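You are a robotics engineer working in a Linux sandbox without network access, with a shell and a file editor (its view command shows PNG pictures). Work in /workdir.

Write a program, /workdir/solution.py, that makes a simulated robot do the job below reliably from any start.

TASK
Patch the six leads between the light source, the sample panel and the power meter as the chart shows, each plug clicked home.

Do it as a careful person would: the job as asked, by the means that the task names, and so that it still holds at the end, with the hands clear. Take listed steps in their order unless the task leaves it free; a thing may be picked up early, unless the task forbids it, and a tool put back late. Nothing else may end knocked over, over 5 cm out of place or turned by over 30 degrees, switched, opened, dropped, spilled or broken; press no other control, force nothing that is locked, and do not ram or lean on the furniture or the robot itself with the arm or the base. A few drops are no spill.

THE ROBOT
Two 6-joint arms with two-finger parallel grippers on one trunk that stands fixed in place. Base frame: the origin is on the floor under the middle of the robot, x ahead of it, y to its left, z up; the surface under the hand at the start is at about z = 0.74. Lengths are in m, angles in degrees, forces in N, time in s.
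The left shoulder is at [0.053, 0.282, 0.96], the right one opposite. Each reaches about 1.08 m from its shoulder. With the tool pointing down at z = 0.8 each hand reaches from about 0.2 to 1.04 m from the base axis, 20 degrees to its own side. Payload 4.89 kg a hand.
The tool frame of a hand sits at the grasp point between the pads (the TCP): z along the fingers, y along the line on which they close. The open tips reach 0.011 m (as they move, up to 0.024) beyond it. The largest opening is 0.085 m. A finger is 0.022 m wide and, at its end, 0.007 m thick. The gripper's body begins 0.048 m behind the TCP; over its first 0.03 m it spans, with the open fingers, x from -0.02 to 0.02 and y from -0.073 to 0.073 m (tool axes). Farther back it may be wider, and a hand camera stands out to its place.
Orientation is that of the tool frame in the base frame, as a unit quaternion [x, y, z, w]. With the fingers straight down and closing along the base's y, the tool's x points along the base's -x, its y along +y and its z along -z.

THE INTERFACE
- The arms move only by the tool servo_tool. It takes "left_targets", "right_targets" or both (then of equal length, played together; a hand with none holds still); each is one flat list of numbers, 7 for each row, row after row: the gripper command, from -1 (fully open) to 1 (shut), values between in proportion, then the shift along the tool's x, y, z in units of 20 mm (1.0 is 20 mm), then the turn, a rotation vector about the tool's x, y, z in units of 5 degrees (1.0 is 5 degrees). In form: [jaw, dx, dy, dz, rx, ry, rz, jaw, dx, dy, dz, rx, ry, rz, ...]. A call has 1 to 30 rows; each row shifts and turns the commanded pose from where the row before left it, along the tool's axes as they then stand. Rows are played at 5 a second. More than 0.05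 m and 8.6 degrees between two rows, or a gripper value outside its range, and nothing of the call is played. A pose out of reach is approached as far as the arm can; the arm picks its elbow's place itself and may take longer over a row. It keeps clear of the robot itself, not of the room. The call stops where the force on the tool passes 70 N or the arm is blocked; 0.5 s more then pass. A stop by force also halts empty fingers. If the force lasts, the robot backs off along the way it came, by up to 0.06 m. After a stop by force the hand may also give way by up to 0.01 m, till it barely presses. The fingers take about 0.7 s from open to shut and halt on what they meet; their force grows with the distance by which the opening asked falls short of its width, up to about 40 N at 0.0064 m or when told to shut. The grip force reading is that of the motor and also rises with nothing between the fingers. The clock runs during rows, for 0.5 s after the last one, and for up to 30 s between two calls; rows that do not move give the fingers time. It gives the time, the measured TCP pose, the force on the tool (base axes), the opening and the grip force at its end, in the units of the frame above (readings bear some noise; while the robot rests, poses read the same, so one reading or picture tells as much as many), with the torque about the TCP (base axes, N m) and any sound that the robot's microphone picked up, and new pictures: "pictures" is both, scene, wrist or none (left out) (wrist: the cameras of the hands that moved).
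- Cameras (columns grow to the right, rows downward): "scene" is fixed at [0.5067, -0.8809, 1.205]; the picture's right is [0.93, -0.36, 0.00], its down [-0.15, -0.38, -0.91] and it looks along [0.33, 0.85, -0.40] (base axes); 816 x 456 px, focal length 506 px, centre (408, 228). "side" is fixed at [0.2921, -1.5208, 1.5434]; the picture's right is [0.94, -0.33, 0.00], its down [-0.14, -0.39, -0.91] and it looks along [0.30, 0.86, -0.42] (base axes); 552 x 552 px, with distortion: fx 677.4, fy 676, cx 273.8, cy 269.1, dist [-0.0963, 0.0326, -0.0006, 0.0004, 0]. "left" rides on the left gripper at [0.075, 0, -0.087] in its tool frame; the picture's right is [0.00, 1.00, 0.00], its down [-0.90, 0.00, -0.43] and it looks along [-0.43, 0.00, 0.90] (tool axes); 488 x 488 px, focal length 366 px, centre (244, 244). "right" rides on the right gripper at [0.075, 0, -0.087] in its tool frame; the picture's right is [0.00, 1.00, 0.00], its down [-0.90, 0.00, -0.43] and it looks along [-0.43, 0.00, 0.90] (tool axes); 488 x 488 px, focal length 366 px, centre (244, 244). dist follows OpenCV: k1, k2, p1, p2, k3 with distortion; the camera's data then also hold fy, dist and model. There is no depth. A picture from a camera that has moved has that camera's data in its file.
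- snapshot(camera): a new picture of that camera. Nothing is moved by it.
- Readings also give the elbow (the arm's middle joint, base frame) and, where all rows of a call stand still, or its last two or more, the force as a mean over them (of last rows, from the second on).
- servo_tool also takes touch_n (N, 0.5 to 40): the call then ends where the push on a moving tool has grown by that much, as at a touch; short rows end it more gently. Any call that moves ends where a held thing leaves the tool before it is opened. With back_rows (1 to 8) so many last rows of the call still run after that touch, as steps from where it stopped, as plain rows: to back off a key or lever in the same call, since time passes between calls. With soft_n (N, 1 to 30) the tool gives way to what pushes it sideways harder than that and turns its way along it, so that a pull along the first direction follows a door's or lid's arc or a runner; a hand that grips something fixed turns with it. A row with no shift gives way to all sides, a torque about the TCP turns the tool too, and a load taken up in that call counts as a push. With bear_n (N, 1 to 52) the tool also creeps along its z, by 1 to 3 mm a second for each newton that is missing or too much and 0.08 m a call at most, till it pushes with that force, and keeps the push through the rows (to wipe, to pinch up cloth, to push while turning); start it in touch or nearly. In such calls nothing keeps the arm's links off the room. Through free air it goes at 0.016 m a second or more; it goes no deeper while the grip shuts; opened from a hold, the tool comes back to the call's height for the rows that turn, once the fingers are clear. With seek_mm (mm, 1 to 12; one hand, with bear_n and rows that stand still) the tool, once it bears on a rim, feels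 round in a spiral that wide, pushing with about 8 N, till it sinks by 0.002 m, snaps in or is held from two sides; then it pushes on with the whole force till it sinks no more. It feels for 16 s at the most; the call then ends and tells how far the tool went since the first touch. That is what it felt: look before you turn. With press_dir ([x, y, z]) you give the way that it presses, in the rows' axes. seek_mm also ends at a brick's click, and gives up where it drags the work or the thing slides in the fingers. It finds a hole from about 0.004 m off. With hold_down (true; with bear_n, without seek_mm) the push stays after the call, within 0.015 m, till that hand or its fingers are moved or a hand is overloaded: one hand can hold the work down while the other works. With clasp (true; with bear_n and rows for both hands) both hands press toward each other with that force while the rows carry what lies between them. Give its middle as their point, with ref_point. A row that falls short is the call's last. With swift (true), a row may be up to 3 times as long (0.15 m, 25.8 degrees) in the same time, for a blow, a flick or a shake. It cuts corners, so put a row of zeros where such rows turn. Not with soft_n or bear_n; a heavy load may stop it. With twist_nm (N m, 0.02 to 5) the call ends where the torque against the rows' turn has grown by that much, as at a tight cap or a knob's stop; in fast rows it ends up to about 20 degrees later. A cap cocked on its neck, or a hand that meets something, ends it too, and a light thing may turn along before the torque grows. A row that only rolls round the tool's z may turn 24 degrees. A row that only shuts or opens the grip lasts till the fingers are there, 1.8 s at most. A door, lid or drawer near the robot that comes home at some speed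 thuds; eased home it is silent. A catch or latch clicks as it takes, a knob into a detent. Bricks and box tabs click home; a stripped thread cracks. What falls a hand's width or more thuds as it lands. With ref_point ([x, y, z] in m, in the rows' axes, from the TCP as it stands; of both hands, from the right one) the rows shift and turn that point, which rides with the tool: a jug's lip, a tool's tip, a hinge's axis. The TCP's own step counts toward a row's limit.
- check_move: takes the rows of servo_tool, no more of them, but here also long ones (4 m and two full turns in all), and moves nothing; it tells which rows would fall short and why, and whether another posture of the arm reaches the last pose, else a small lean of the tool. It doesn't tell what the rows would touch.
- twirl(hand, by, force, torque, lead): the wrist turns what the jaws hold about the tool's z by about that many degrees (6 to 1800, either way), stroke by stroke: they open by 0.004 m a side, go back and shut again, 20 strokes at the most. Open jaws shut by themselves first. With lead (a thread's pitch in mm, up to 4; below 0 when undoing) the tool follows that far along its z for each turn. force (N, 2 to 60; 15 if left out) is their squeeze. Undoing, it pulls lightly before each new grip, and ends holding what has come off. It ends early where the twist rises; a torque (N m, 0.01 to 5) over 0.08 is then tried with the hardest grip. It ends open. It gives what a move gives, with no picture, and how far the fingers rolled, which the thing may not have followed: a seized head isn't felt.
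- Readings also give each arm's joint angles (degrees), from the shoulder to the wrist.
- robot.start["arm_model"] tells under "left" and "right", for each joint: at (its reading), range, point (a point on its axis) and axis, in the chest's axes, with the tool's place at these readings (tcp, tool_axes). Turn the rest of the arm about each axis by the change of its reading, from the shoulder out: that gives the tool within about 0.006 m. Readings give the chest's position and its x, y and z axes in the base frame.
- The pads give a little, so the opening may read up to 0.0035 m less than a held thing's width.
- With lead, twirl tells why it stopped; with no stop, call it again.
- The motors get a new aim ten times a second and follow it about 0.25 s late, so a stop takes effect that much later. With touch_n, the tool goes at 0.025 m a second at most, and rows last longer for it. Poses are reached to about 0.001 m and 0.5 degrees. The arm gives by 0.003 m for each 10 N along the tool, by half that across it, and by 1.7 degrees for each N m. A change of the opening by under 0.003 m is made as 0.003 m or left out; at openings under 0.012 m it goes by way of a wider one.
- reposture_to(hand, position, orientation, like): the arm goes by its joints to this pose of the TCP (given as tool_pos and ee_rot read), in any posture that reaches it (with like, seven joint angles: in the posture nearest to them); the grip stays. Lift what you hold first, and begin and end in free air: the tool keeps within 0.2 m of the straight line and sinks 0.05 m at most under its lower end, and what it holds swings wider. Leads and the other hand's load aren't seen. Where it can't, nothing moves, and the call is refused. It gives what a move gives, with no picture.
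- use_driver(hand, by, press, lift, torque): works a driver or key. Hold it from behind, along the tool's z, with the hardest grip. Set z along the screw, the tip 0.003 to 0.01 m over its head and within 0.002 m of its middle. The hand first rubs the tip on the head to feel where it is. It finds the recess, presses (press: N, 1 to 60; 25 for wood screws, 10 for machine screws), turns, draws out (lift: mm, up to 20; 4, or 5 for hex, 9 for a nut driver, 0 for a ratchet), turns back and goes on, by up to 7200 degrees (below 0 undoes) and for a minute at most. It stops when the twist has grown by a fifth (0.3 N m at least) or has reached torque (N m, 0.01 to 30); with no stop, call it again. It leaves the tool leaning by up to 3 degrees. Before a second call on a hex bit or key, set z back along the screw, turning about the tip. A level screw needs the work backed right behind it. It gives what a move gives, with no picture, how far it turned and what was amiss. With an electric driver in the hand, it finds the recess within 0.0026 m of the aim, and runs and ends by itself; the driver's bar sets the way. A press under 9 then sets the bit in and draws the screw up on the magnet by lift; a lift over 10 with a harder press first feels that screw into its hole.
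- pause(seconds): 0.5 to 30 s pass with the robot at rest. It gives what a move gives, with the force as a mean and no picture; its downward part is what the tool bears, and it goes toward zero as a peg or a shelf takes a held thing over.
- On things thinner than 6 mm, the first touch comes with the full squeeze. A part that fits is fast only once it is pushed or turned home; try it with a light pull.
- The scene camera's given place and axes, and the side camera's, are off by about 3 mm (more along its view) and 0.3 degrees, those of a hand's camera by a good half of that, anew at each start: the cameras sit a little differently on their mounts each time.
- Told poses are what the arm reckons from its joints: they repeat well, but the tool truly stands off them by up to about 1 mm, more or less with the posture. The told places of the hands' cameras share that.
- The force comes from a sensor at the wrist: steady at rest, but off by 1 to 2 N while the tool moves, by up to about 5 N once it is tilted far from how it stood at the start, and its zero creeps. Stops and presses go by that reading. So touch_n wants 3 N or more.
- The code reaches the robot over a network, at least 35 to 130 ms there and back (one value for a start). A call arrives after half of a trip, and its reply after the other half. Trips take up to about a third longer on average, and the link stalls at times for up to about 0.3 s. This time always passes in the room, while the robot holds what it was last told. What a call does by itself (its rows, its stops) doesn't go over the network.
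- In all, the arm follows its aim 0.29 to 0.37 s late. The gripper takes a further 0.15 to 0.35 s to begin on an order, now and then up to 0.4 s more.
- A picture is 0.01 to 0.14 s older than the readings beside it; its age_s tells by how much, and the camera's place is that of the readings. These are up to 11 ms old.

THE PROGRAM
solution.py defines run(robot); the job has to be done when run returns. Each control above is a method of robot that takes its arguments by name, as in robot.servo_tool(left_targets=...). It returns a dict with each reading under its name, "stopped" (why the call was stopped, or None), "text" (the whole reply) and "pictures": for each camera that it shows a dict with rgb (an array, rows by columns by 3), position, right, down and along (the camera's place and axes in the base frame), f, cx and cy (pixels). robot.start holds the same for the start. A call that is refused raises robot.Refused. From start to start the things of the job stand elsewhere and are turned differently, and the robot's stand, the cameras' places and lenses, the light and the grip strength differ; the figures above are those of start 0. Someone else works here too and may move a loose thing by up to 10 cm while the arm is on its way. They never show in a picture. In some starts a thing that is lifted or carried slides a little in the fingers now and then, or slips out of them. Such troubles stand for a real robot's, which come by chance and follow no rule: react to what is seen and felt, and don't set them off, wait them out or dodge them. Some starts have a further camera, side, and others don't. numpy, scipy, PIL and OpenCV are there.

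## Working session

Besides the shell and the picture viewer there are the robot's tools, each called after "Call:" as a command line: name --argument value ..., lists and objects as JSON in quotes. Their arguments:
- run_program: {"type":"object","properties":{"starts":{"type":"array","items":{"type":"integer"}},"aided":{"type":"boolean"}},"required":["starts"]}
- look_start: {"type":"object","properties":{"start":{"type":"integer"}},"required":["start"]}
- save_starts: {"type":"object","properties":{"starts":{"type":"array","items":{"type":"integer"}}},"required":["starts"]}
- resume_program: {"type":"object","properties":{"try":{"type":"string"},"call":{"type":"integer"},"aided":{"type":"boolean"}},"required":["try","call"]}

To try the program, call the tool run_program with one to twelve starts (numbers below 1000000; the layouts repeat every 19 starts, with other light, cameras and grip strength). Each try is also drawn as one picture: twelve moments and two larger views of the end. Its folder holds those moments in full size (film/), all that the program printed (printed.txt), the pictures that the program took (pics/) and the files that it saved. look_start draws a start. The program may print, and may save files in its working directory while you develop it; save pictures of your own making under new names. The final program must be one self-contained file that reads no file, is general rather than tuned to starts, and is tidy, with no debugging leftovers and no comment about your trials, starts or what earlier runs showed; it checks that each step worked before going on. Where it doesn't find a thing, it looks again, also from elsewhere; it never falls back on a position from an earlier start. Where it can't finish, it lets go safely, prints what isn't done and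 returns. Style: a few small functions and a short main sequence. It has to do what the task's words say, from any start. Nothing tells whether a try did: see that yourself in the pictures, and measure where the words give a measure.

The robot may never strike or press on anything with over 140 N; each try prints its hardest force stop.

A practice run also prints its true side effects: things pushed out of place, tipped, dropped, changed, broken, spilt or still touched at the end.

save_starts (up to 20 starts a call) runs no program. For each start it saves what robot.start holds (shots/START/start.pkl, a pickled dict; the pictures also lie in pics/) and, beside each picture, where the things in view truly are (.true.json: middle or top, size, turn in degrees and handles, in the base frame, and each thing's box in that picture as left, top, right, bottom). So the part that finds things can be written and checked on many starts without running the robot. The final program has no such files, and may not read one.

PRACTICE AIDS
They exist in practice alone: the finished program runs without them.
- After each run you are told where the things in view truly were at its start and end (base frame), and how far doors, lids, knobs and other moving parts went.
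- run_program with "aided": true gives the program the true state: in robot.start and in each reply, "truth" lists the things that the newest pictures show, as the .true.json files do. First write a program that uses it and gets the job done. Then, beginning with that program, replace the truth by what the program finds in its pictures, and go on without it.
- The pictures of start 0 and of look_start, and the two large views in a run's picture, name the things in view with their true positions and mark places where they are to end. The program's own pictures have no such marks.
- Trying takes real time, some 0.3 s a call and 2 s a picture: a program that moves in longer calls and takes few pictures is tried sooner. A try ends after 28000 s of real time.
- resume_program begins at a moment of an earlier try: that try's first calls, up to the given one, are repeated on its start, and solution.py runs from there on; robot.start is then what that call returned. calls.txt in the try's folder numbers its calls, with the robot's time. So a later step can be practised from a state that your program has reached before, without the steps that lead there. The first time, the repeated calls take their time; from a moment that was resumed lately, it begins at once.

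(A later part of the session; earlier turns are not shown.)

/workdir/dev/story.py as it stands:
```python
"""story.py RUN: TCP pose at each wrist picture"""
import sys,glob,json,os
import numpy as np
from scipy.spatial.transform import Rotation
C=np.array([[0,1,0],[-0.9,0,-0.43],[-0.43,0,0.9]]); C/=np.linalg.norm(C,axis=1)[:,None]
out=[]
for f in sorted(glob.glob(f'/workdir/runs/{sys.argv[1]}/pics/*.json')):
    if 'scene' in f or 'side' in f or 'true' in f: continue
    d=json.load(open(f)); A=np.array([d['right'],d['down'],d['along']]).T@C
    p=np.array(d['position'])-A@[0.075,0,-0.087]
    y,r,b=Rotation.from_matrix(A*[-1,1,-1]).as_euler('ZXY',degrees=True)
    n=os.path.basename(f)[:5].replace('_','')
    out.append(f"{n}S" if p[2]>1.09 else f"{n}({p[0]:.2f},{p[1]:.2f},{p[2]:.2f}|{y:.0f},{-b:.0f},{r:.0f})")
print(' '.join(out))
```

```bash
cd /workdir; md5sum solution.py; wc -l solution.py dev/p?_*.py; python3 dev/story.py 043_start369 | head -150; sed -n 325,345p runs/043_start369/calls.txt
```

```text
5bfa35d027348e1ef68ee68977536080  solution.py
  1180 solution.py
   331 dev/p1_core.py
   248 dev/p2_plugs.py
   629 dev/p3_job.py
  2388 total
000l(0.66,0.26,1.03|-0,-0,-0) 000r(0.51,-0.23,1.06|-0,-0,0) 002l(0.76,0.26,0.93|0,35,-0) 004l(0.76,0.11,0.93|0,35,-0) 005l(0.76,-0.04,0.93|-0,35,-0) 008r(0.76,-0.42,0.93|0,35,0) 009r(0.76,-0.27,0.93|0,35,-0) 011r(0.76,-0.12,0.93|-0,34,0) 012r(0.72,-0.07,1.00|0,65,-0) 015rS 018l(0.63,-0.02,0.83|-46,10,-0) 029l(0.79,0.21,0.83|0,10,-0) 040l(0.79,0.21,0.91|-0,10,0) 043lS 046r(0.62,-0.10,0.84|-49,10,-0) 057r(0.79,-0.08,0.83|-0,10,0) 066r(0.79,-0.08,0.91|-0,11,-0) 069rS 070r(0.79,-0.21,0.84|-71,-0,15) 081r(0.75,-0.23,0.91|-85,-0,24) 084rS 085r(0.76,-0.21,0.84|103,10,0) 100r(0.75,-0.14,0.91|105,10,-0) 102rS 105l(0.69,-0.14,0.83|106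,10,0) 115l(0.79,0.16,0.83|-0,10,-0) 123l(0.79,0.16,0.91|-0,14,-0) 126lS 128lS 130lS 132lS 144l(0.61,0.25,0.91|-0,45,0) 147lS 149lS 151lS 153lS 164l(0.61,0.32,0.91|0,45,-0) 167lS 170lS 172lS 174lS 187l(0.76,0.10,0.91|-60,0,-0) 190lS 192lS 194lS 196r(0.79,0.00,0.84|-62,0,-0) 206r(0.75,0.04,0.91|-63,-0,0) 209rS 211l(0.78,0.02,0.84|-65,10,0) 219l(0.79,0.12,0.83|-0,10,-0) 227l(0.79,0.12,0.91|-0,10,0) 229lS 231lS 234lS 236r(0.79,-0.07,0.84|-62,-0,3) 245r(0.75,-0.07,0.91|-63,0,-0) 248rS 250rS 252rS 253r(0.74,-0.08,0.83|-81,10,-0) 270r(0.75,-0.10,0.91|-82,9,0) 272rS 274rS 276rS 277r(0.70,-0.10,0.83|84,0,-0) 288r(0.75,-0.08,0.91|84,1,-6) 293rS 295rS 297rS 298r(0.79,-0.16,0.84|-74,0,9) 307r(0.75,-0.15,0.91|-76,0,9) 310rS 312rS 314rS 315r(0.78,-0.17,0.84|-80,10,0) 325r(0.79,-0.17,0.83|-0,10,0) 333r(0.79,-0.17,0.91|-0,11,0) 335rS 337rS 339rS 340r(0.67,-0.30,0.83|89,10,-0) 349r(0.79,-0.32,0.83|-0,10,0) 356r(0.79,-0.32,0.91|0,10,-0) 358rS 360rS 362rS 363r(0.64,-0.23,0.84|90,10,0) 372r(0.79,-0.21,0.83|-0,10,-0) 379r(0.79,-0.21,0.91|-0,10,0) 381rS 383rS 386rS 387r(0.73,-0.15,0.83|-78,0,0) 393r(0.75,-0.12,0.91|-76,-0,0) 395rS 397rS 399rS 401l(0.77,0.27,0.83|-23,-0,-0) 411l(0.76,0.26,0.91|-85,0,0) 413lS 415lS 417lS 418l(0.78,0.29,0.83|109,10,-0) 431l(0.76,0.24,0.91|103,10,0) 432l(0.69,0.24,0.83|103,0,-0) 440l(0.74,0.25,0.91|123,-0,0) 442lS 444lS 446lS 449r(0.68,0.23,0.84|122,10,0) 457r(0.79,-0.12,0.83|-0,10,0) 464r(0.79,-0.12,0.91|-0,12,0) 466rS 469l(0.71,0.12,0.83|-81,-0,-0) 483l(0.76,0.04,0.91|-80,10,-0) 485lS 487r(0.75,0.04,0.83|-71,10,-0) 496r(0.79,-0.41,0.83|0,10,0) 503r(0.79,-0.41,0.91|0,13,-0) 505rS 506r(0.73,-0.15,0.83|-66,-0,-0) 516r(0.75,-0.10,0.91|-65,-0,-0) 518rS 519r(0.74,-0.14,0.84|105,10,0) 527r(0.79,0.01,0.83|-0,10,0) 534r(0.79,0.01,0.91|0,10,-0) 537rS 538r(0.71,-0.20,0.84|64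,10,-0) 546r(0.79,-0.03,0.83|-0,10,-0) 553r(0.79,-0.03,0.91|0,11,0) 555rS 556r(0.72,-0.26,0.84|89,10,0) 567r(0.79,-0.36,0.83|-0,10,-0) 574r(0.79,-0.36,0.91|0,10,-0) 577l(0.79,0.16,0.90|0,25,0) 578l(0.79,-0.03,0.91|-0,25,0) 581r(0.78,-0.17,0.91|-0,25,-0) 582r(0.78,-0.36,0.91|0,25,0)
325 939.1 s servo_tool
326 940.2 s servo_tool
327 942.9 s servo_tool
328 946.2 s servo_tool
329 947.3 s servo_tool
330 958.5 s servo_tool
331 959.6 s servo_tool
332 962.5 s servo_tool
333 964.4 s servo_tool
334 966.5 s servo_tool
335 967.5 s servo_tool
336 971.8 s servo_tool
337 973.3 s servo_tool
338 974.9 s servo_tool
339 976.5 s servo_tool
340 979.1 s servo_tool
341 983.7 s servo_tool
342 984.8 s servo_tool
343 994.3 s servo_tool
344 995.4 s servo_tool
345 997.5 s servo_tool
```

```bash
cd /workdir; cat dev/p1_core.py
```

```text
"""Patch six fibre leads between the light source, the sample panel and the power meter as the chart shows.

The hand cameras find the sockets and read the chart. Then, step by step, the bench is looked over and one plug is
freed, handed on or plugged in, until every port has clicked. At the end all seated plugs are checked by sight.
"""
from contextlib import suppress
from dataclasses import dataclass, replace

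import cv2
import numpy as np
from scipy.ndimage import map_coordinates
from scipy.optimize import least_squares, minimize
from scipy.spatial.transform import Rotation

PORT_NAMES = ["A", "B", "C", "1 IN", "1 OUT", "2 IN", "2 OUT", "3 IN", "3 OUT", "X", "Y", "Z"]
HUES = {"red": (2, 10), "orange": (23, 11), "yellow": (53, 15),
        "green": (108, 30), "blue": (221, 20), "purple": (279, 25)}  # middle and half width, degrees
UP = np.array([0.0, 0.0, 1.0])

# Sizes of the equipment (m). Places along a plug count from its middle toward its tip.
BENCH, BENCH_DEPTH, BOX_HEIGHT = 0.74, 0.27, 0.112
PORT_HEIGHT, PORT_PITCH, PLATE = 0.046, 0.044, (0.030, 0.018)
PLUG_TIP, PLUG_WIDTH, PLUG_HEIGHT = 0.031, 0.014, 0.011
HOME_GAP = 0.0012  # between a plate and the housing of a plug that is home
DOUBT = (0.00025, 0.00045)  # a plug that seems further out is pressed home; what each further check adds to that

# The gripper (m, degrees).
FINGERTIP, FINGER_HALF, FINGER_THICK = 0.0237, 0.011, 0.007
FINGER_MARK = np.array([0.0064, 0.0, 0.0169])  # the middle of the open fingers' outline, in tool axes
WIDE, STRADDLE = 0.085, 0.019
LEAN, HOVER, CARRY, STEP = 10.0, 0.07, 0.11, 0.048
# Its outline astride a plug: height over the fingertips, half depth and half width; then its wrist and camera.
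OUTLINE = np.array([(0.0, 0.011, 0.017), (0.042, 0.013, 0.036), (0.055, 0.02, 0.047),
                    (0.095, 0.02, 0.069), (0.107, 0.02, 0.069)])
GRIPPER = np.array([(x, y, FINGERTIP - height) for height in np.arange(0.0, 0.107, 0.005)
                    for deep, wide in [[np.interp(height, OUTLINE[:, 0], size) for size in OUTLINE.T[1:]]]
                    for x in np.linspace(-deep, deep, 3) for y in np.linspace(-wide, wide, 9)]
                   + [(x, y, FINGERTIP - height)
                      for x, height in ((-0.037, 0.093), (0.037, 0.093), (-0.056, 0.108), (0.1, 0.108))
                      for y in (-0.025, 0.025)])

SNAG = 9.0  # N: a cable that pulls this hard is caught somewhere
TILTS = [(-90.0, 0.0, 55.0), (90.0, 0.0, -55.0), (0.0, 55.0, 0.0)]  # either finger uppermost, then both level
MOST_TRIES, MOST_STEPS, MOST_CHECKS = 45, 130, 5  # for each lead; in all; of the seated plugs


class Stuck(Exception):
    """The job cannot be carried on."""


class Interrupted(Exception):
    """A move was refused, or stopped where nothing should have been in its way."""

    def __init__(self, hand, reason):
        super().__init__(reason)
        self.hand = hand


def heading(yaw):
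    return np.array([np.cos(np.radians(yaw)), np.sin(np.radians(yaw)), 0.0])


def wrap(angle):
    return (angle + 180.0) % 360.0 - 180.0


def frame(yaw, lean, roll=0.0):
    """Tool axes with the fingers down, leaning toward the heading yaw and rolled about that heading."""
    return Rotation.from_euler("ZXY", [yaw, roll, -lean], degrees=True).as_matrix() * [-1, 1, -1]


# ---------------------------------------------------------------- moving

class Hand:
    def __init__(self, robot, name):
        self.robot, self.name = robot, name
        self.side = 1 if name == "left" else -1
        self.home = np.array([0.58, 0.50 * self.side - 0.08, 1.03])
        self.jaw, self.heard, self.other, self.was_low = -1.0, "", None, False
        self.read(robot.start)
        self.camera = (robot.start["pictures"][name]["position"] - self.position) @ self.axes  # in tool axes

    def read(self, reply):
        self.reply = reply
        self.position = np.array(reply[self.name + "_tool_pos"], float)
        self.axes = Rotation.from_quat(reply[self.name + "_ee_rot"]).as_matrix()
        self.force = np.array(reply[self.name + "_ft_force"], float)
        self.gap = reply[self.name + "_finger_gap"]
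        self.was_low = self.was_low or self.position[2] < BENCH + 0.18

    @property
    def angles(self):
        yaw, roll, back = Rotation.from_matrix(self.axes * [-1, 1, -1]).as_euler("ZXY", degrees=True)
        return np.array([yaw, -back, roll])

    @property
    def shut(self):
        return self.jaw > 0.99

    @property
    def holds(self):
        return self.shut and self.gap > 0.0003

    @property
    def parked(self):
        return np.linalg.norm(self.position - self.home) < 0.02

    def set_gap(self, gap):
        """The opening that the next rows ask for."""
        self.jaw = 1.0 - 2.0 * min(gap, WIDE) / WIDE

    def play(self, rows, picture=False, **options):
        """Play rows of (shift, turn). Only a call that feels its way may stop early."""
        for first in range(0, len(rows), 30):
            flat = [float(v) for row in rows[first:first + 30] for v in (self.jaw, *row)]
            shown = "wrist" if picture and first + 30 >= len(rows) else "none"
            try:
                self.read(self.robot.servo_tool(**{self.name + "_targets": flat}, pictures=shown, **options))
            except self.robot.Refused as refusal:
                raise Interrupted(self, refusal) from refusal
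            LOG(self, len(rows), options)  #DEV
            self.heard += str(self.reply.get("heard", ""))
            if self.reply["stopped"] and options:
                return
            if self.reply["stopped"]:
                raise Interrupted(self, self.reply["stopped"])

    def rows(self, path, step=STEP):
        """Rows along straight lines through poses given as (position, (yaw, lean[, roll]))."""
        rows, here = [], np.r_[self.position, self.angles]
        for position, angles in path:
            there = np.r_[position, angles, 0.0][:6]
            change = there - here
            count = int(max(np.linalg.norm(change[:3]) / step, np.abs(change[3:]).sum() / 8.4)) + 1
            for k in range(count):
                before, after = (frame(*(here + change * i / count)[3:]) for i in (k, k + 1))
                turn = Rotation.from_matrix(before.T @ after).as_rotvec(degrees=True)
                rows.append([*(change[:3] / count @ before / 0.02), *(turn / 5.0)])
            here = there
        return rows

    def move(self, *path, step=STEP, **options):
        self.play(self.rows(path, step), **options)

    def shift(self, by, **options):
        self.move((self.position + by, self.angles), **options)

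    def ease(self, *path):
        """Move among the cables: go on after a passing tug, but give up at a taut cable or a lost plug."""
        slack, held = self.force, self.holds
        for pose in path:
            for _ in range(6):
                self.move(pose, step=0.035, touch_n=SNAG)
                amiss = held and not self.holds or np.linalg.norm(self.force - slack) > SNAG
                if amiss or not self.reply["stopped"]:
                    break
            if amiss or self.reply["stopped"]:
                raise Interrupted(self, self.reply["stopped"] or "the cable is taut or the plug is lost")

    def rise(self, *path):
        """Leave the bench; a hand that has been down among the cables feels on its way whether one holds it back."""
        (self.ease if self.was_low else self.move)(*path)
        self.was_low = False

    def grip(self, gap):
        self.set_gap(gap)
        self.play([[0.0] * 6])

    def look(self, *path):
        """Move, come to rest and take a picture with the hand's camera."""
        self.play(self.rows(path) + [[0.0] * 6] * 2, picture=True)
        pictures = self.reply.get("pictures") or self.robot.snapshot(camera=self.name)["pictures"]
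        return View(pictures[self.name], self.position + self.axes @ self.camera)

    def snared(self):
        """Whether the hand's camera shows a cable across one of the half open fingers."""
        view = self.look()
        edges = np.array([(FINGER_HALF, side * (self.gap / 2 + 0.003), along)
                          for side in (-1, 1) for along in np.arange(-0.022, 0.018, 0.001)])
        return view.share(vividness(view.rgb), self.position + edges @ self.axes.T) > 0.02

    def reaches(self, position, angles, spare=0.0):
        """Whether the arm gets there with its elbow still bent and its wrist within range."""
        along = frame(*angles)[:, 2]
        wrist = position - 0.242 * along - [0.06, 0.42 * self.side, 0.96]
        radius = np.sqrt(max(wrist[0] ** 2 + wrist[1] ** 2 - 0.134 ** 2, 1e-4))
        bearing = np.degrees(np.arctan2(wrist[1], wrist[0]) + self.side * np.arctan2(0.134, radius))
        link = np.cross(along, heading(bearing + 90.0))
        link *= 0.1 / np.linalg.norm(link)
        stretch = np.hypot(radius - link @ heading(bearing), wrist[2] - link[2])
        return stretch < 0.80 - spare and max(abs(angles[0] - bearing) - 10.0, abs(angles[0])) < 153.0 - 500.0 * spare

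    def park(self):
        if not self.parked:
            raised = np.r_[self.position[:2], max(self.position[2], 0.90)]
            self.rise((raised, self.angles), (self.home, (0.0, 0.0)))

    def alone(self):
        """This hand, once the other is out of its way."""
        self.other.park()
        return self


# ---------------------------------------------------------------- seeing

class View:
    """A hand camera's picture, balanced so that grey things are grey, and its geometry."""

    def __init__(self, picture, eye):
        self.eye, self.axes = eye, np.array([picture[key] for key in ("right", "down", "along")], float)
        self.focal, self.middle = picture["f"], np.array([picture["cx"], picture["cy"]]) - 0.5
        rgb = cv2.GaussianBlur(np.asarray(picture["rgb"], np.float32), (0, 0), 0.6)
        grey = (rgb.min(2) > 0.75 * rgb.max(2)) & (rgb.min(2) > 0.8 * np.median(rgb))
        self.rgb = rgb / np.median(rgb[grey] if grey.any() else rgb, axis=0)

    def pixels(self, points):
        seen = (points - self.eye) @ self.axes.T
        return seen[..., :2] / np.maximum(seen[..., 2:], 1e-3) * self.focal + self.middle

    def share(self, layer, points):
        """The mean of a layer of the picture where these points appear."""
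        return map_coordinates(layer, self.pixels(points).T[::-1], order=1).mean()

    def rays(self, pixels):
        return (pixels - self.middle) / self.focal @ self.axes[:2] + self.axes[2]

    def meet(self, pixels, point, normal):
        """Where the rays of these pixels meet a plane."""
        rays = self.rays(pixels)
        return self.eye + rays * ((point - self.eye) @ normal / (rays @ normal))[..., None]


def vividness(rgb):
    """How much (0 to 1) each pixel shows a colour rather than grey."""
    _, saturation, value = cv2.split(cv2.cvtColor(rgb, cv2.COLOR_RGB2HSV))
    return np.clip((saturation - 0.17) / 0.15, 0, 1) * np.clip((saturation * value - 0.08) / 0.08, 0, 1)


def colour_maps(rgb):
    """How much (0 to 1) each pixel shows each lead's colour."""
    hue, vivid = cv2.cvtColor(rgb, cv2.COLOR_RGB2HSV)[..., 0], vividness(rgb)
    return {name: vivid * (np.abs(wrap(hue - middle)) < width) for name, (middle, width) in HUES.items()}


def falling_edge(profile):
    """Where a run of brightness values drops most steeply."""
    drop = np.maximum(-np.diff(profile), 1e-6)
    peak = int(np.argmax(np.convolve(drop, np.ones(3), "same")))
    near = np.arange(max(peak - 2, 0), min(peak + 3, len(drop)))
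    return near @ drop[near] / drop[near].sum() + 0.5


def calibrate(hand, views):
    """Correct the told place of the hand's camera by where its last views show the wide open fingers."""
    grey, view = np.max([view.rgb.mean(2) for view in views], axis=0).clip(0, 0.85), views[-1]
    tips, insides = [], []
    for image in (grey, grey[:, ::-1]):
        column = int(140 - falling_edge(image[330:352, 140:95:-1].mean(0)))
        tips.append(280 + falling_edge(image[280:318, column - 18:column - 10].mean(1)))
        insides.append(140 - falling_edge(image[int(tips[-1]) + 38:int(tips[-1]) + 47, 140:95:-1].mean(0)))
    left, right = insides[0], grey.shape[1] - 1 - insides[1]
    depth = WIDE * view.focal / (right - left)
    slopes = (np.array([(left + right) / 2, np.mean(tips)]) - view.middle) / view.focal
    seen = np.r_[slopes * [depth, depth - 0.009], depth]
    shift = view.axes @ (hand.position + hand.axes @ FINGER_MARK - view.eye) - seen
    LOGV("fingers", np.round(tips, 1), round(left, 1), round(right, 1), (hand.camera + shift @ view.axes @ hand.axes) * 1000)  #DEV
    if abs(tips[0] - tips[1]) < 2.5 and np.abs(shift).max() < 0.010:
        hand.camera = hand.camera + shift @ view.axes @ hand.axes
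        for view in views:
            view.eye = view.eye + shift @ view.axes


def find_plates(view):
    """Pixels and rough places of the dark plates that surround the sockets."""
    grey = view.rgb.mean(2)
    dark = grey < 0.6 * cv2.morphologyEx(grey, cv2.MORPH_CLOSE, np.ones((45, 45)))
    dark = cv2.morphologyEx(dark.astype(np.uint8), cv2.MORPH_CLOSE, np.ones((2, 2)))
    found = []
    for outline in cv2.findContours(dark, cv2.RETR_LIST, cv2.CHAIN_APPROX_NONE)[0]:
        area, moments = -cv2.contourArea(outline, True), cv2.moments(outline)
        if area < 150 or area < 0.85 * cv2.contourArea(cv2.convexHull(outline)):
            continue
        pixel = np.array([moments["m10"], moments["m01"]]) / moments["m00"] - 1.0
        if view.rays(pixel)[2] > -0.15 or outline.min() < 2 or outline.max() > grey.shape[0] - 3:
            continue
        place = view.meet(pixel, UP * (BENCH + PORT_HEIGHT), UP)
        size = np.ptp(view.meet(outline[:, 0].astype(float), place, heading(0.0)), axis=0)[1:]
        if np.all(np.abs(size / PLATE - 1) < (0.2, 0.25)):
            found.append((pixel, place))
    return found


def find_sockets(view):
    """Places of the sockets that a view shows in runs of three; their spacing gives the distance."""
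    def places(pose):
        return pose[:3] + np.outer([1, 0, -1], PORT_PITCH * heading(pose[3] + 90.0))

    plates, found = sorted(find_plates(view), key=lambda plate: -plate[1][1]), []
    for run in zip(plates, plates[1:], plates[2:]):
        pixels, rough = (np.array(values) for values in zip(*run))
        fit = least_squares(lambda pose: (view.pixels(places(pose)) - pixels).ravel(), np.r_[rough[1], 0.0],
                            x_scale=[0.001, 0.001, 0.001, 1.0])
        if np.abs(fit.fun).max() < 1.0 and np.linalg.norm(fit.x[:3] - rough[1]) < 0.02:
            found += list(places(fit.x))
    return found


def read_chart(view):
    """The colours of the lines that end at the chart's twelve port marks, from A to Z, or None."""
    value = view.rgb.max(2)
    mark = value < 0.5 * cv2.morphologyEx(value, cv2.MORPH_CLOSE, np.ones((15, 15)))
    beyond = np.any([np.roll(mark, -rows, axis=0) for rows in (2, 3, 4)], axis=0)  # the picture is upside down
    ends, names = [], []
    for name, colour in colour_maps(view.rgb).items():
        line = cv2.morphologyEx((colour > 0.7).astype(np.uint8), cv2.MORPH_OPEN, np.ones((7, 1)))
        tips = cv2.dilate(line & beyond, np.ones((5, 5)))
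        middles = cv2.connectedComponentsWithStats(tips)[3][1:]
        ends += list(middles)
        names += [name] * len(middles)
    ends = np.reshape(ends, (-1, 2))
    for first in ends:
        for last in ends[ends[:, 0] < first[0] - 120]:
            slope = (last[1] - first[1]) / (last[0] - first[0])
            off = np.abs(ends[:, 1] - first[1] - slope * (ends[:, 0] - first[0]))
            row = np.flatnonzero((off < 3.5) & (ends[:, 0] <= first[0]) & (ends[:, 0] >= last[0]))
            row = row[np.argsort(-ends[row, 0])]
            colours = [names[i] for i in row]
            if sorted(colours) == sorted(2 * list(HUES)) and set(np.argsort(np.diff(ends[row, 0]))[:2]) == {2, 8}:
                return colours
    return None
```

```bash
cd /workdir; cat dev/p3_job.py | head -330
```

```text
# ---------------------------------------------------------------- the station

@dataclass
class Port:
    name: str
    places: dict  # as each hand sees it
    yaw: float = 0.0
    colour: str = ""
    filled: bool = False
    clicked: bool = False
    checks: int = 0

    @property
    def place(self):
        return np.mean(list(self.places.values()), axis=0)

    def ahead(self, hand, distance):
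        """The point this far in front of the socket."""
        seen = self.places.get(hand.name, self.place)
        return np.r_[seen[:2], BENCH + PORT_HEIGHT] - distance * heading(self.yaw)


def group_sockets(seen):
    """The twelve ports from left to right, from each hand's sightings; None unless they make up the three boxes."""
    sideways = np.sort([place[1] for places in seen.values() for place in places])[::-1]
    groups = np.split(sideways, np.flatnonzero(np.diff(sideways) < -PORT_PITCH / 2) + 1)
    if len(groups) != len(PORT_NAMES):
        return None
    ports = []
    for name, group in zip(PORT_NAMES, groups):
        near = {hand: [place for place in places if group[-1] <= place[1] <= group[0]] for hand, places in seen.items()}
        ports.append(Port(name, {hand: np.median(places, axis=0) for hand, places in near.items() if places}))
    for box in (ports[:3], ports[3:9], ports[9:]):
        row = box[0].place - box[-1].place
        if abs(np.linalg.norm(row) - PORT_PITCH * (len(box) - 1)) > 0.01:
            return None
        for port in box:
            port.yaw = np.degrees(np.arctan2(-row[0], row[1]))
    return ports


def find_ports(hands):
    """Look along the fronts of the boxes with both hands, from other distances too if need be."""
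    seen = {hand.name: [] for hand in hands}
    for forward in (0.76, 0.81, 0.70):
        for hand in hands:
            hand.alone().set_gap(WIDE)
            views = [hand.look((np.array([forward, hand.side * aside - 0.08, 0.93]), (0.0, 35.0)))
                     for aside in (0.34, 0.19, 0.04)]
            calibrate(hand, views)
            seen[hand.name] += [place for view in views for place in find_sockets(view)]
        ports = group_sockets(seen)
        if ports:
            LOGV(*(f"{port.name} {port.yaw:.1f} {port.places}\n" for port in ports))  #DEV
            return ports
    raise Stuck("the twelve sockets were not found")


def assign_colours(hand, ports):
    """Read the chart, from other places too if need be, and give each port its lead's colour."""
    middle = np.mean([port.place for port in ports], axis=0)
    for back, aside, lean in ((0.13, 0.03, 65), (0.17, -0.06, 62), (0.17, 0.12, 62), (0.09, 0.0, 68), (0.22, 0.03, 70)):
        colours = read_chart(hand.look((np.array([middle[0] - back, middle[1] + aside, 1.0]), (0.0, lean))))
        if colours:
            for port, colour in zip(ports, colours):
                port.colour = colour
            return
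    raise Stuck("the chart could not be read")


class Station:
    """The ports, what was last seen of the loose plugs in front of them, and what has been tried."""

    def __init__(self, ports):
        self.ports = ports
        self.face = min(port.place[0] for port in ports)
        self.edge, self.middle = self.face - BENCH_DEPTH, np.mean([port.place[1] for port in ports])
        self.plugs, self.maps, self.tried, self.last = [], [], [], None

    def open_ports(self, colour=None):
        return [port for port in self.ports if not port.filled and colour in (None, port.colour)]

    def others(self, plug):
        return [other for other in self.plugs if other.colour != plug.colour or other.distance(plug) > 0.015]

    def mates(self, plug):
        return [other for other in self.others(plug) if other.colour == plug.colour]

    def tries(self, colour):
        return sum(grasp.part.colour == colour for grasp in self.tried)

    def map_around(self, view, place, size):
        return BenchMap(view, place[:2] - size, np.minimum(place[:2] + size, [self.face + 0.006, np.inf]))

    def loose_plugs(self, bench, colour):
        """The map's plugs of this colour, without those that sit in a port."""
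        seated = [bench.view.meet(bench.view.pixels(port.place - 0.02 * heading(port.yaw)), bench.corner, UP)
                  for port in self.ports if port.filled and port.colour == colour]
        return [plug for plug in bench.plugs(colour) if all(np.linalg.norm(plug.place - spot) > 0.015 for spot in seated)]

    def survey(self, hand):
        """Find the loose plugs from above; look from further places as long as some are missing."""
        self.plugs, self.maps = [], []
        hand.set_gap(WIDE)
        for back, aside, roll in ((0.19, 0.0, 0), (0.19, 0.0, -22), (0.19, 0.0, 22), (0.28, 0.1 * hand.side, 0)):
            spot = np.array([self.face - back, self.middle + aside, 1.11])
            while not hand.reaches(spot, (0.0, 0.0, roll)):
                spot[1] += 0.02 * hand.side
            hand.rise((spot, (0.0, 0.0, roll + np.degrees(np.arctan2(self.middle + aside - spot[1], 0.45)))))
            self.maps.append(self.map_around(hand.look(), np.array([self.face, self.middle]), np.array([0.36, 0.55])))
            for colour in HUES:
                known = [plug for plug in self.plugs if plug.colour == colour]
                wanted = len(self.open_ports(colour)) - len(known)
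                if wanted:
                    self.plugs += [plug for plug in self.loose_plugs(self.maps[-1], colour)
                                   if all(plug.distance(other) > 0.015 for other in known)][:wanted]
            if len(self.plugs) == len(self.open_ports()):
                break
        LOGV("survey", *(f"{p.colour[0]}({p.place[0]:.3f},{p.place[1]:.3f},{p.yaw:.0f},{p.score:.1f})" for p in self.plugs))  #DEV

    def has_room(self, grasp, loose=()):
        """Whether the gripper fits there beside the boxes, the seated plugs and these loose ones."""
        position, angles = grasp.pose(0.0)
        points = position + (GRIPPER + np.sign(GRIPPER) * [0.0, (grasp.gap - STRADDLE) / 2, 0.0]) @ frame(*angles).T
        hit = (points[:, 0] > self.face - 0.0015) & (points[:, 2] < BENCH + BOX_HEIGHT)
        for port in self.ports:
            offset = points - port.place
            hit |= port.filled & (offset[:, 0] > -0.055) & (np.abs(offset[:, 1]) < 0.012) & (offset[:, 2] < 0.009)
        for plug in loose:
            along, across, above = np.array([heading(plug.yaw), heading(plug.yaw + 90.0), UP]) @ (points - plug.place).T
            half = np.interp(along, [-0.025, -0.012, -0.01, PLUG_TIP], [0.002, 0.004, 0.007, 0.007], 0.0, 0.0)
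            hit |= (np.abs(across) < half) & (above < 0.8 * half)
        return not hit.any()

    def fitted(self, hand, grasp, loose, spare):
        """The grasp, rolled just enough away from the boxes; None if it has no room or is out of reach."""
        for roll in range(0, grasp.most_roll + 1, 3):
            rolled = replace(grasp, roll=-roll * np.sign(grasp.yaw))
            if self.has_room(rolled, loose):
                return rolled if all(hand.reaches(*rolled.pose(height), spare) for height in (0.0, HOVER)) else None
        return None

    def best_grasp(self, hand, grasps, loose, spare=0.0):
        """The most promising of these grasps that the hand can make; what failed in the same place counts against one."""
        def failures(grasp):
            near = 0.02 if grasp.on_cable else 0.008
            return sum(old.along == grasp.along and old.part.distance(grasp.part) < near for old in self.tried)

        grasps = sorted((replace(grasp, cost=grasp.cost + 1.3 * failures(grasp)) for grasp in grasps
                         if self.tries(grasp.part.colour) < MOST_TRIES), key=lambda grasp: grasp.cost)
        return next(filter(None, (self.fitted(hand, grasp, loose, spare) for grasp in grasps)), None)

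    def can_take(self, hand, grasp):
        """Whether the hand can make this grasp, even if the plug ends up a little nearer to the boxes."""
        nearer = replace(grasp, part=replace(grasp.part, place=grasp.part.place + 0.006 * heading(0.0)))
        return hand.reaches(*nearer.pose(HOVER), 0.012) and self.has_room(nearer)

    def best_spot(self, plug, spots, usable, effort):
        """The clearest and nearest usable one of these places for the plug; a cable is better drawn than pushed."""
        def cost(spot):
            patch = spot.points(np.arange(-35, 40, 3), np.arange(-18, 19, 3))
            patch = patch[np.linalg.norm(patch - plug.moved(0.004).place, axis=1) > 0.02]
            backward = max(0.0, (plug.place - spot.place) @ heading(plug.yaw))
            covered = max(bench.values(bench.vivid, patch).mean() for bench in self.maps)
            return (2 * covered + effort * spot.distance(plug) + 2 * backward + abs(wrap(spot.yaw - plug.yaw)) / 1000
                    + 0.15 * sum(spot.distance(other) < 0.045 for other in others))

        others = self.others(plug)
        spots = sorted((spot for spot in spots if self.edge + 0.055 < spot.place[0] < self.face - 0.06), key=cost)
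        return next((spot for spot in spots if usable(spot) and self.has_room(by_housing(spot), others)), None)

    def free_spot(self, plug, hand, taker=None, way=by_housing):
        """A clear place where the hand can lay the plug that it holds, and the taker can take it in this way."""
        def usable(spot):
            return self.can_take(hand, by_housing(spot)) and self.can_take(taker or hand, way(spot))

        spots = [Plug(plug.colour, np.array([self.face - back, self.middle + aside, plug.place[2]]), share * plug.yaw)
                 for back in np.arange(0.08, 0.215, 0.015) for aside in np.arange(-0.34, 0.35, 0.02)
                 for share in (1.0, 0.5, 0.0)]
        return self.best_spot(plug, spots, usable, 1.5) or replace(plug, place=np.r_[self.face - 0.15, plug.place[1:]])


# ---------------------------------------------------------------- handling loose plugs

def close_look(hand, station, plug, grasp):
    """The plug as seen from just above it (None if it is no longer there), and the map around it."""
    over = replace(grasp, part=plug)
    hand.set_gap(STRADDLE)
    bench = station.map_around(hand.look(over.pose(HOVER + 0.05), over.pose(HOVER)), plug.place, 0.08)
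    same = [seen for seen in station.loose_plugs(bench, plug.colour) if seen.distance(plug) < 0.02]
    LOGV("close", *(f"({p.place[0]:.4f},{p.place[1]:.4f},{p.yaw:.1f},{p.score:.2f},{bench.crossed(p)})" for p in same))  #DEV
    return (same[0] if same else None), bench


def take(hand, grasp, level):
    """Feel for the bench astride the part and shut the fingers this high over it; whether they got down that far."""
    slope = abs(np.sin(np.radians(grasp.roll)))
    path = [grasp.pose(HOVER), grasp.pose(HOVER if grasp.roll else 0.02)]
    if abs(grasp.yaw - hand.angles[0]) > 25:
        path = [(hand.position + 0.06 * UP, hand.angles), grasp.pose(HOVER + 0.06), *path]
    hand.set_gap(grasp.gap)
    hand.move(*path)
    hand.move(grasp.pose(-0.003), touch_n=4)
    landed = hand.position[2] - grasp.pose(0.0)[0][2]
    LOGV("touch", round(landed * 1000, 1))  #DEV
    if landed < 0.0055:
        free = landed + (0.0013 if landed > 0.002 else 0.0005)  # so as not to rub a cable that a finger stands on
        hand.move(grasp.pose(max(level - slope * (grasp.gap / 2 + FINGER_THICK), free) - 0.003 * slope))
        hand.grip(0.0)
        LOGV("gap", round(hand.gap * 1000, 1))  #DEV
    return hand.shut


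def take_housing(hand, station, grasp):
    """Take a plug by its housing, with the fingers rolled to suit if it stands on an edge; the plug as held, or None."""
    if take(hand, grasp, 0.0035) and hand.gap > PLUG_WIDTH + 0.002:
        raised = replace(grasp.part, place=grasp.part.place + 0.0034 * UP)
        for rolled in (replace(grasp, part=raised, gap=STRADDLE + 0.002, roll=roll) for roll in (30.0, -30.0)):
            if station.has_room(rolled, station.others(raised)) and hand.reaches(*rolled.pose(HOVER)):
                LOGV("on edge", rolled.roll)  #DEV
                hand.grip(rolled.gap)
                hand.ease((hand.position - 0.04 * frame(hand.angles[0], 0.0, hand.angles[2])[:, 2], hand.angles))
                if take(hand, rolled, 0.0) and lies_flat(hand):
                    return raised
        return None
    return grasp.part if hand.holds and hand.gap > PLUG_HEIGHT - 0.001 else None


def take_hanging(hand, grasp):
    """Shut the fingers on a cable that hangs from the bench's edge, a hand's width further down."""
    position, angles = grasp.pose(-0.1)
    before = position - 0.08 * heading(0.0)
    hand.move((before + 0.3 * UP, angles), (before, angles))
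    hand.move((position, angles), touch_n=5)
    hand.grip(0.0)
    LOGV("gap", round(hand.gap * 1000, 1))  #DEV
    hand.ease((position - 0.045 * heading(0.0), angles), (position + [-0.045, 0.0, 0.16], angles))
    return hand.holds


def lies_flat(hand):
    """Whether the fingers hold a plug's housing squarely by its width."""
    return hand.holds and abs(hand.gap - PLUG_WIDTH) < 0.00095


def lies_on_side(hand):
    return hand.holds and abs(hand.gap - PLUG_HEIGHT - 0.0005) < 0.0015


def let_go(hand, station, gap=STRADDLE + 0.002):
    """Open the fingers and draw them out toward the ports, so that a loop that lies round one of them goes slack."""
    hand.grip(gap)
    out = hand.position - 0.05 * frame(hand.angles[0], 0.0, hand.angles[2])[:, 2]
    clear = np.array([np.clip(station.face - 0.1, out[0] - 0.04, out[0] + 0.07), out[1], max(BENCH + 0.17, out[2])])
    hand.ease((out, hand.angles), (clear if hand.reaches(clear, hand.angles) else np.r_[out[:2], clear[2]], hand.angles))
    if hand.snared():
        raise Interrupted(hand, "a cable hangs on a finger")


def lifted(hand, station):
    """The first pose of a carry: above the seated plugs and away from the boxes."""
    return np.array([min(hand.position[0], station.face - 0.07), hand.position[1], BENCH + CARRY]), hand.angles


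def pull_clear(hand, station, bench, plug):
    """Draw the held plug out from under cables that lie over its nose or its boot."""
    start, forward, ahead = hand.position, heading(plug.yaw), by_housing(plug.moved(0.05))
    if bench.strangers(plug, (19, 29), [-2, 0, 2]) > 0.08:
        LOGV("back out")  #DEV
        hand.ease((start + 0.002 * UP - 0.033 * forward, hand.angles))
    if (bench.strangers(plug, (-60, -7), [-2, 0, 2]) > 0.025 and ahead.part.place[0] < station.face - 0.06
            and station.has_room(ahead) and hand.reaches(*ahead.pose(0.0))):
        LOGV("draw on")  #DEV
        hand.ease((hand.position + 0.01 * UP, hand.angles), (start + 0.012 * UP + 0.05 * forward, hand.angles))


def lay_down(hand, station, hold, spot):
    """Carry the held plug to a spot on the bench, lower it till it touches and let go."""
    tip = spot.moved(PLUG_TIP).place
    path = [hold.pose(tip + height * UP, spot.yaw) for height in (0.08, 0.014)]
    hand.ease(lifted(hand, station), *path)
    hand.move(hold.pose(tip - 0.003 * UP, spot.yaw), touch_n=3)
    let_go(hand, station)
    station.last = spot


def put_back(hand, station):
    """Give way to what pulls at the hand, and set down whatever its fingers hold, clear of the boxes."""
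    pull = np.linalg.norm(hand.force)
    if pull > 6.0:
        hand.shift(0.03 * hand.force / pull, touch_n=SNAG)
    if hand.position[2] < BENCH:
        hand.shift(-0.05 * heading(0.0), touch_n=15)
        hand.shift(UP * (BENCH + CARRY - hand.position[2]), touch_n=15)
    elif hand.holds:
        hand.shift([min(0.0, station.face - 0.115 - hand.position[0]), 0.0, 0.0], touch_n=15)
        hand.shift(UP * (BENCH + FINGERTIP - hand.position[2]), touch_n=3)
    let_go(hand, station)


def shake_off(hand, station, aside, tilt):
    """Tilt the open fingers low over the bench and raise them, so that a cable that hangs on one of them slips off."""
    low = np.array([station.face - 0.11, aside, BENCH + 0.14])
    hand.shift((low[2] - hand.position[2]) * UP, touch_n=SNAG)
    hand.set_gap(WIDE)
    hand.move((low, hand.angles), (low, tilt), touch_n=SNAG)
    hand.shift(0.15 * UP, touch_n=6)


def slide(hand, station, plug, grasp, crossed):
    """Slide a plug along the bench to a place nearby where it can be picked up, out from under a cable if need be."""
    def usable(spot):
        end, outward = grasp.carried(plug, spot), np.sign(grasp.along) * heading(grasp.part.yaw)
        return ((not crossed and not grasp.on_cable or (end.part.place - grasp.part.place) @ outward > 0.04)
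                and end.part.place[0] > station.edge + 0.015 and hand.reaches(*end.pose(HOVER)) and station.has_room(end)
                and any(station.can_take(taker, by_housing(spot)) for taker in (hand, hand.other)))

    spots = [replace(plug, place=plug.place + by * heading(way), yaw=yaw) for by in (0.02, 0.032, 0.045, 0.06, 0.08, 0.11)
             for way in range(0, 360, 20) for yaw in {plug.yaw, np.clip(plug.yaw, -95.0, 95.0)}]
    spot = station.best_spot(plug, spots, usable, 6.0)
    LOGV("slide", spot and f"({spot.place[0]:.3f},{spot.place[1]:.3f},{spot.yaw:.0f})")  #DEV
    if spot:
        if take(hand, grasp, 0.0 if grasp.on_cable else 0.003) and grasp.on_cable == (hand.gap < 0.005):
            height = hand.position[2] - grasp.pose(0.0)[0][2] + 0.002
            hand.move(grasp.pose(height), grasp.carried(plug, spot).pose(height), step=0.006, touch_n=12)
            station.last = spot
        let_go(hand, station, grasp.gap + 0.002)
```

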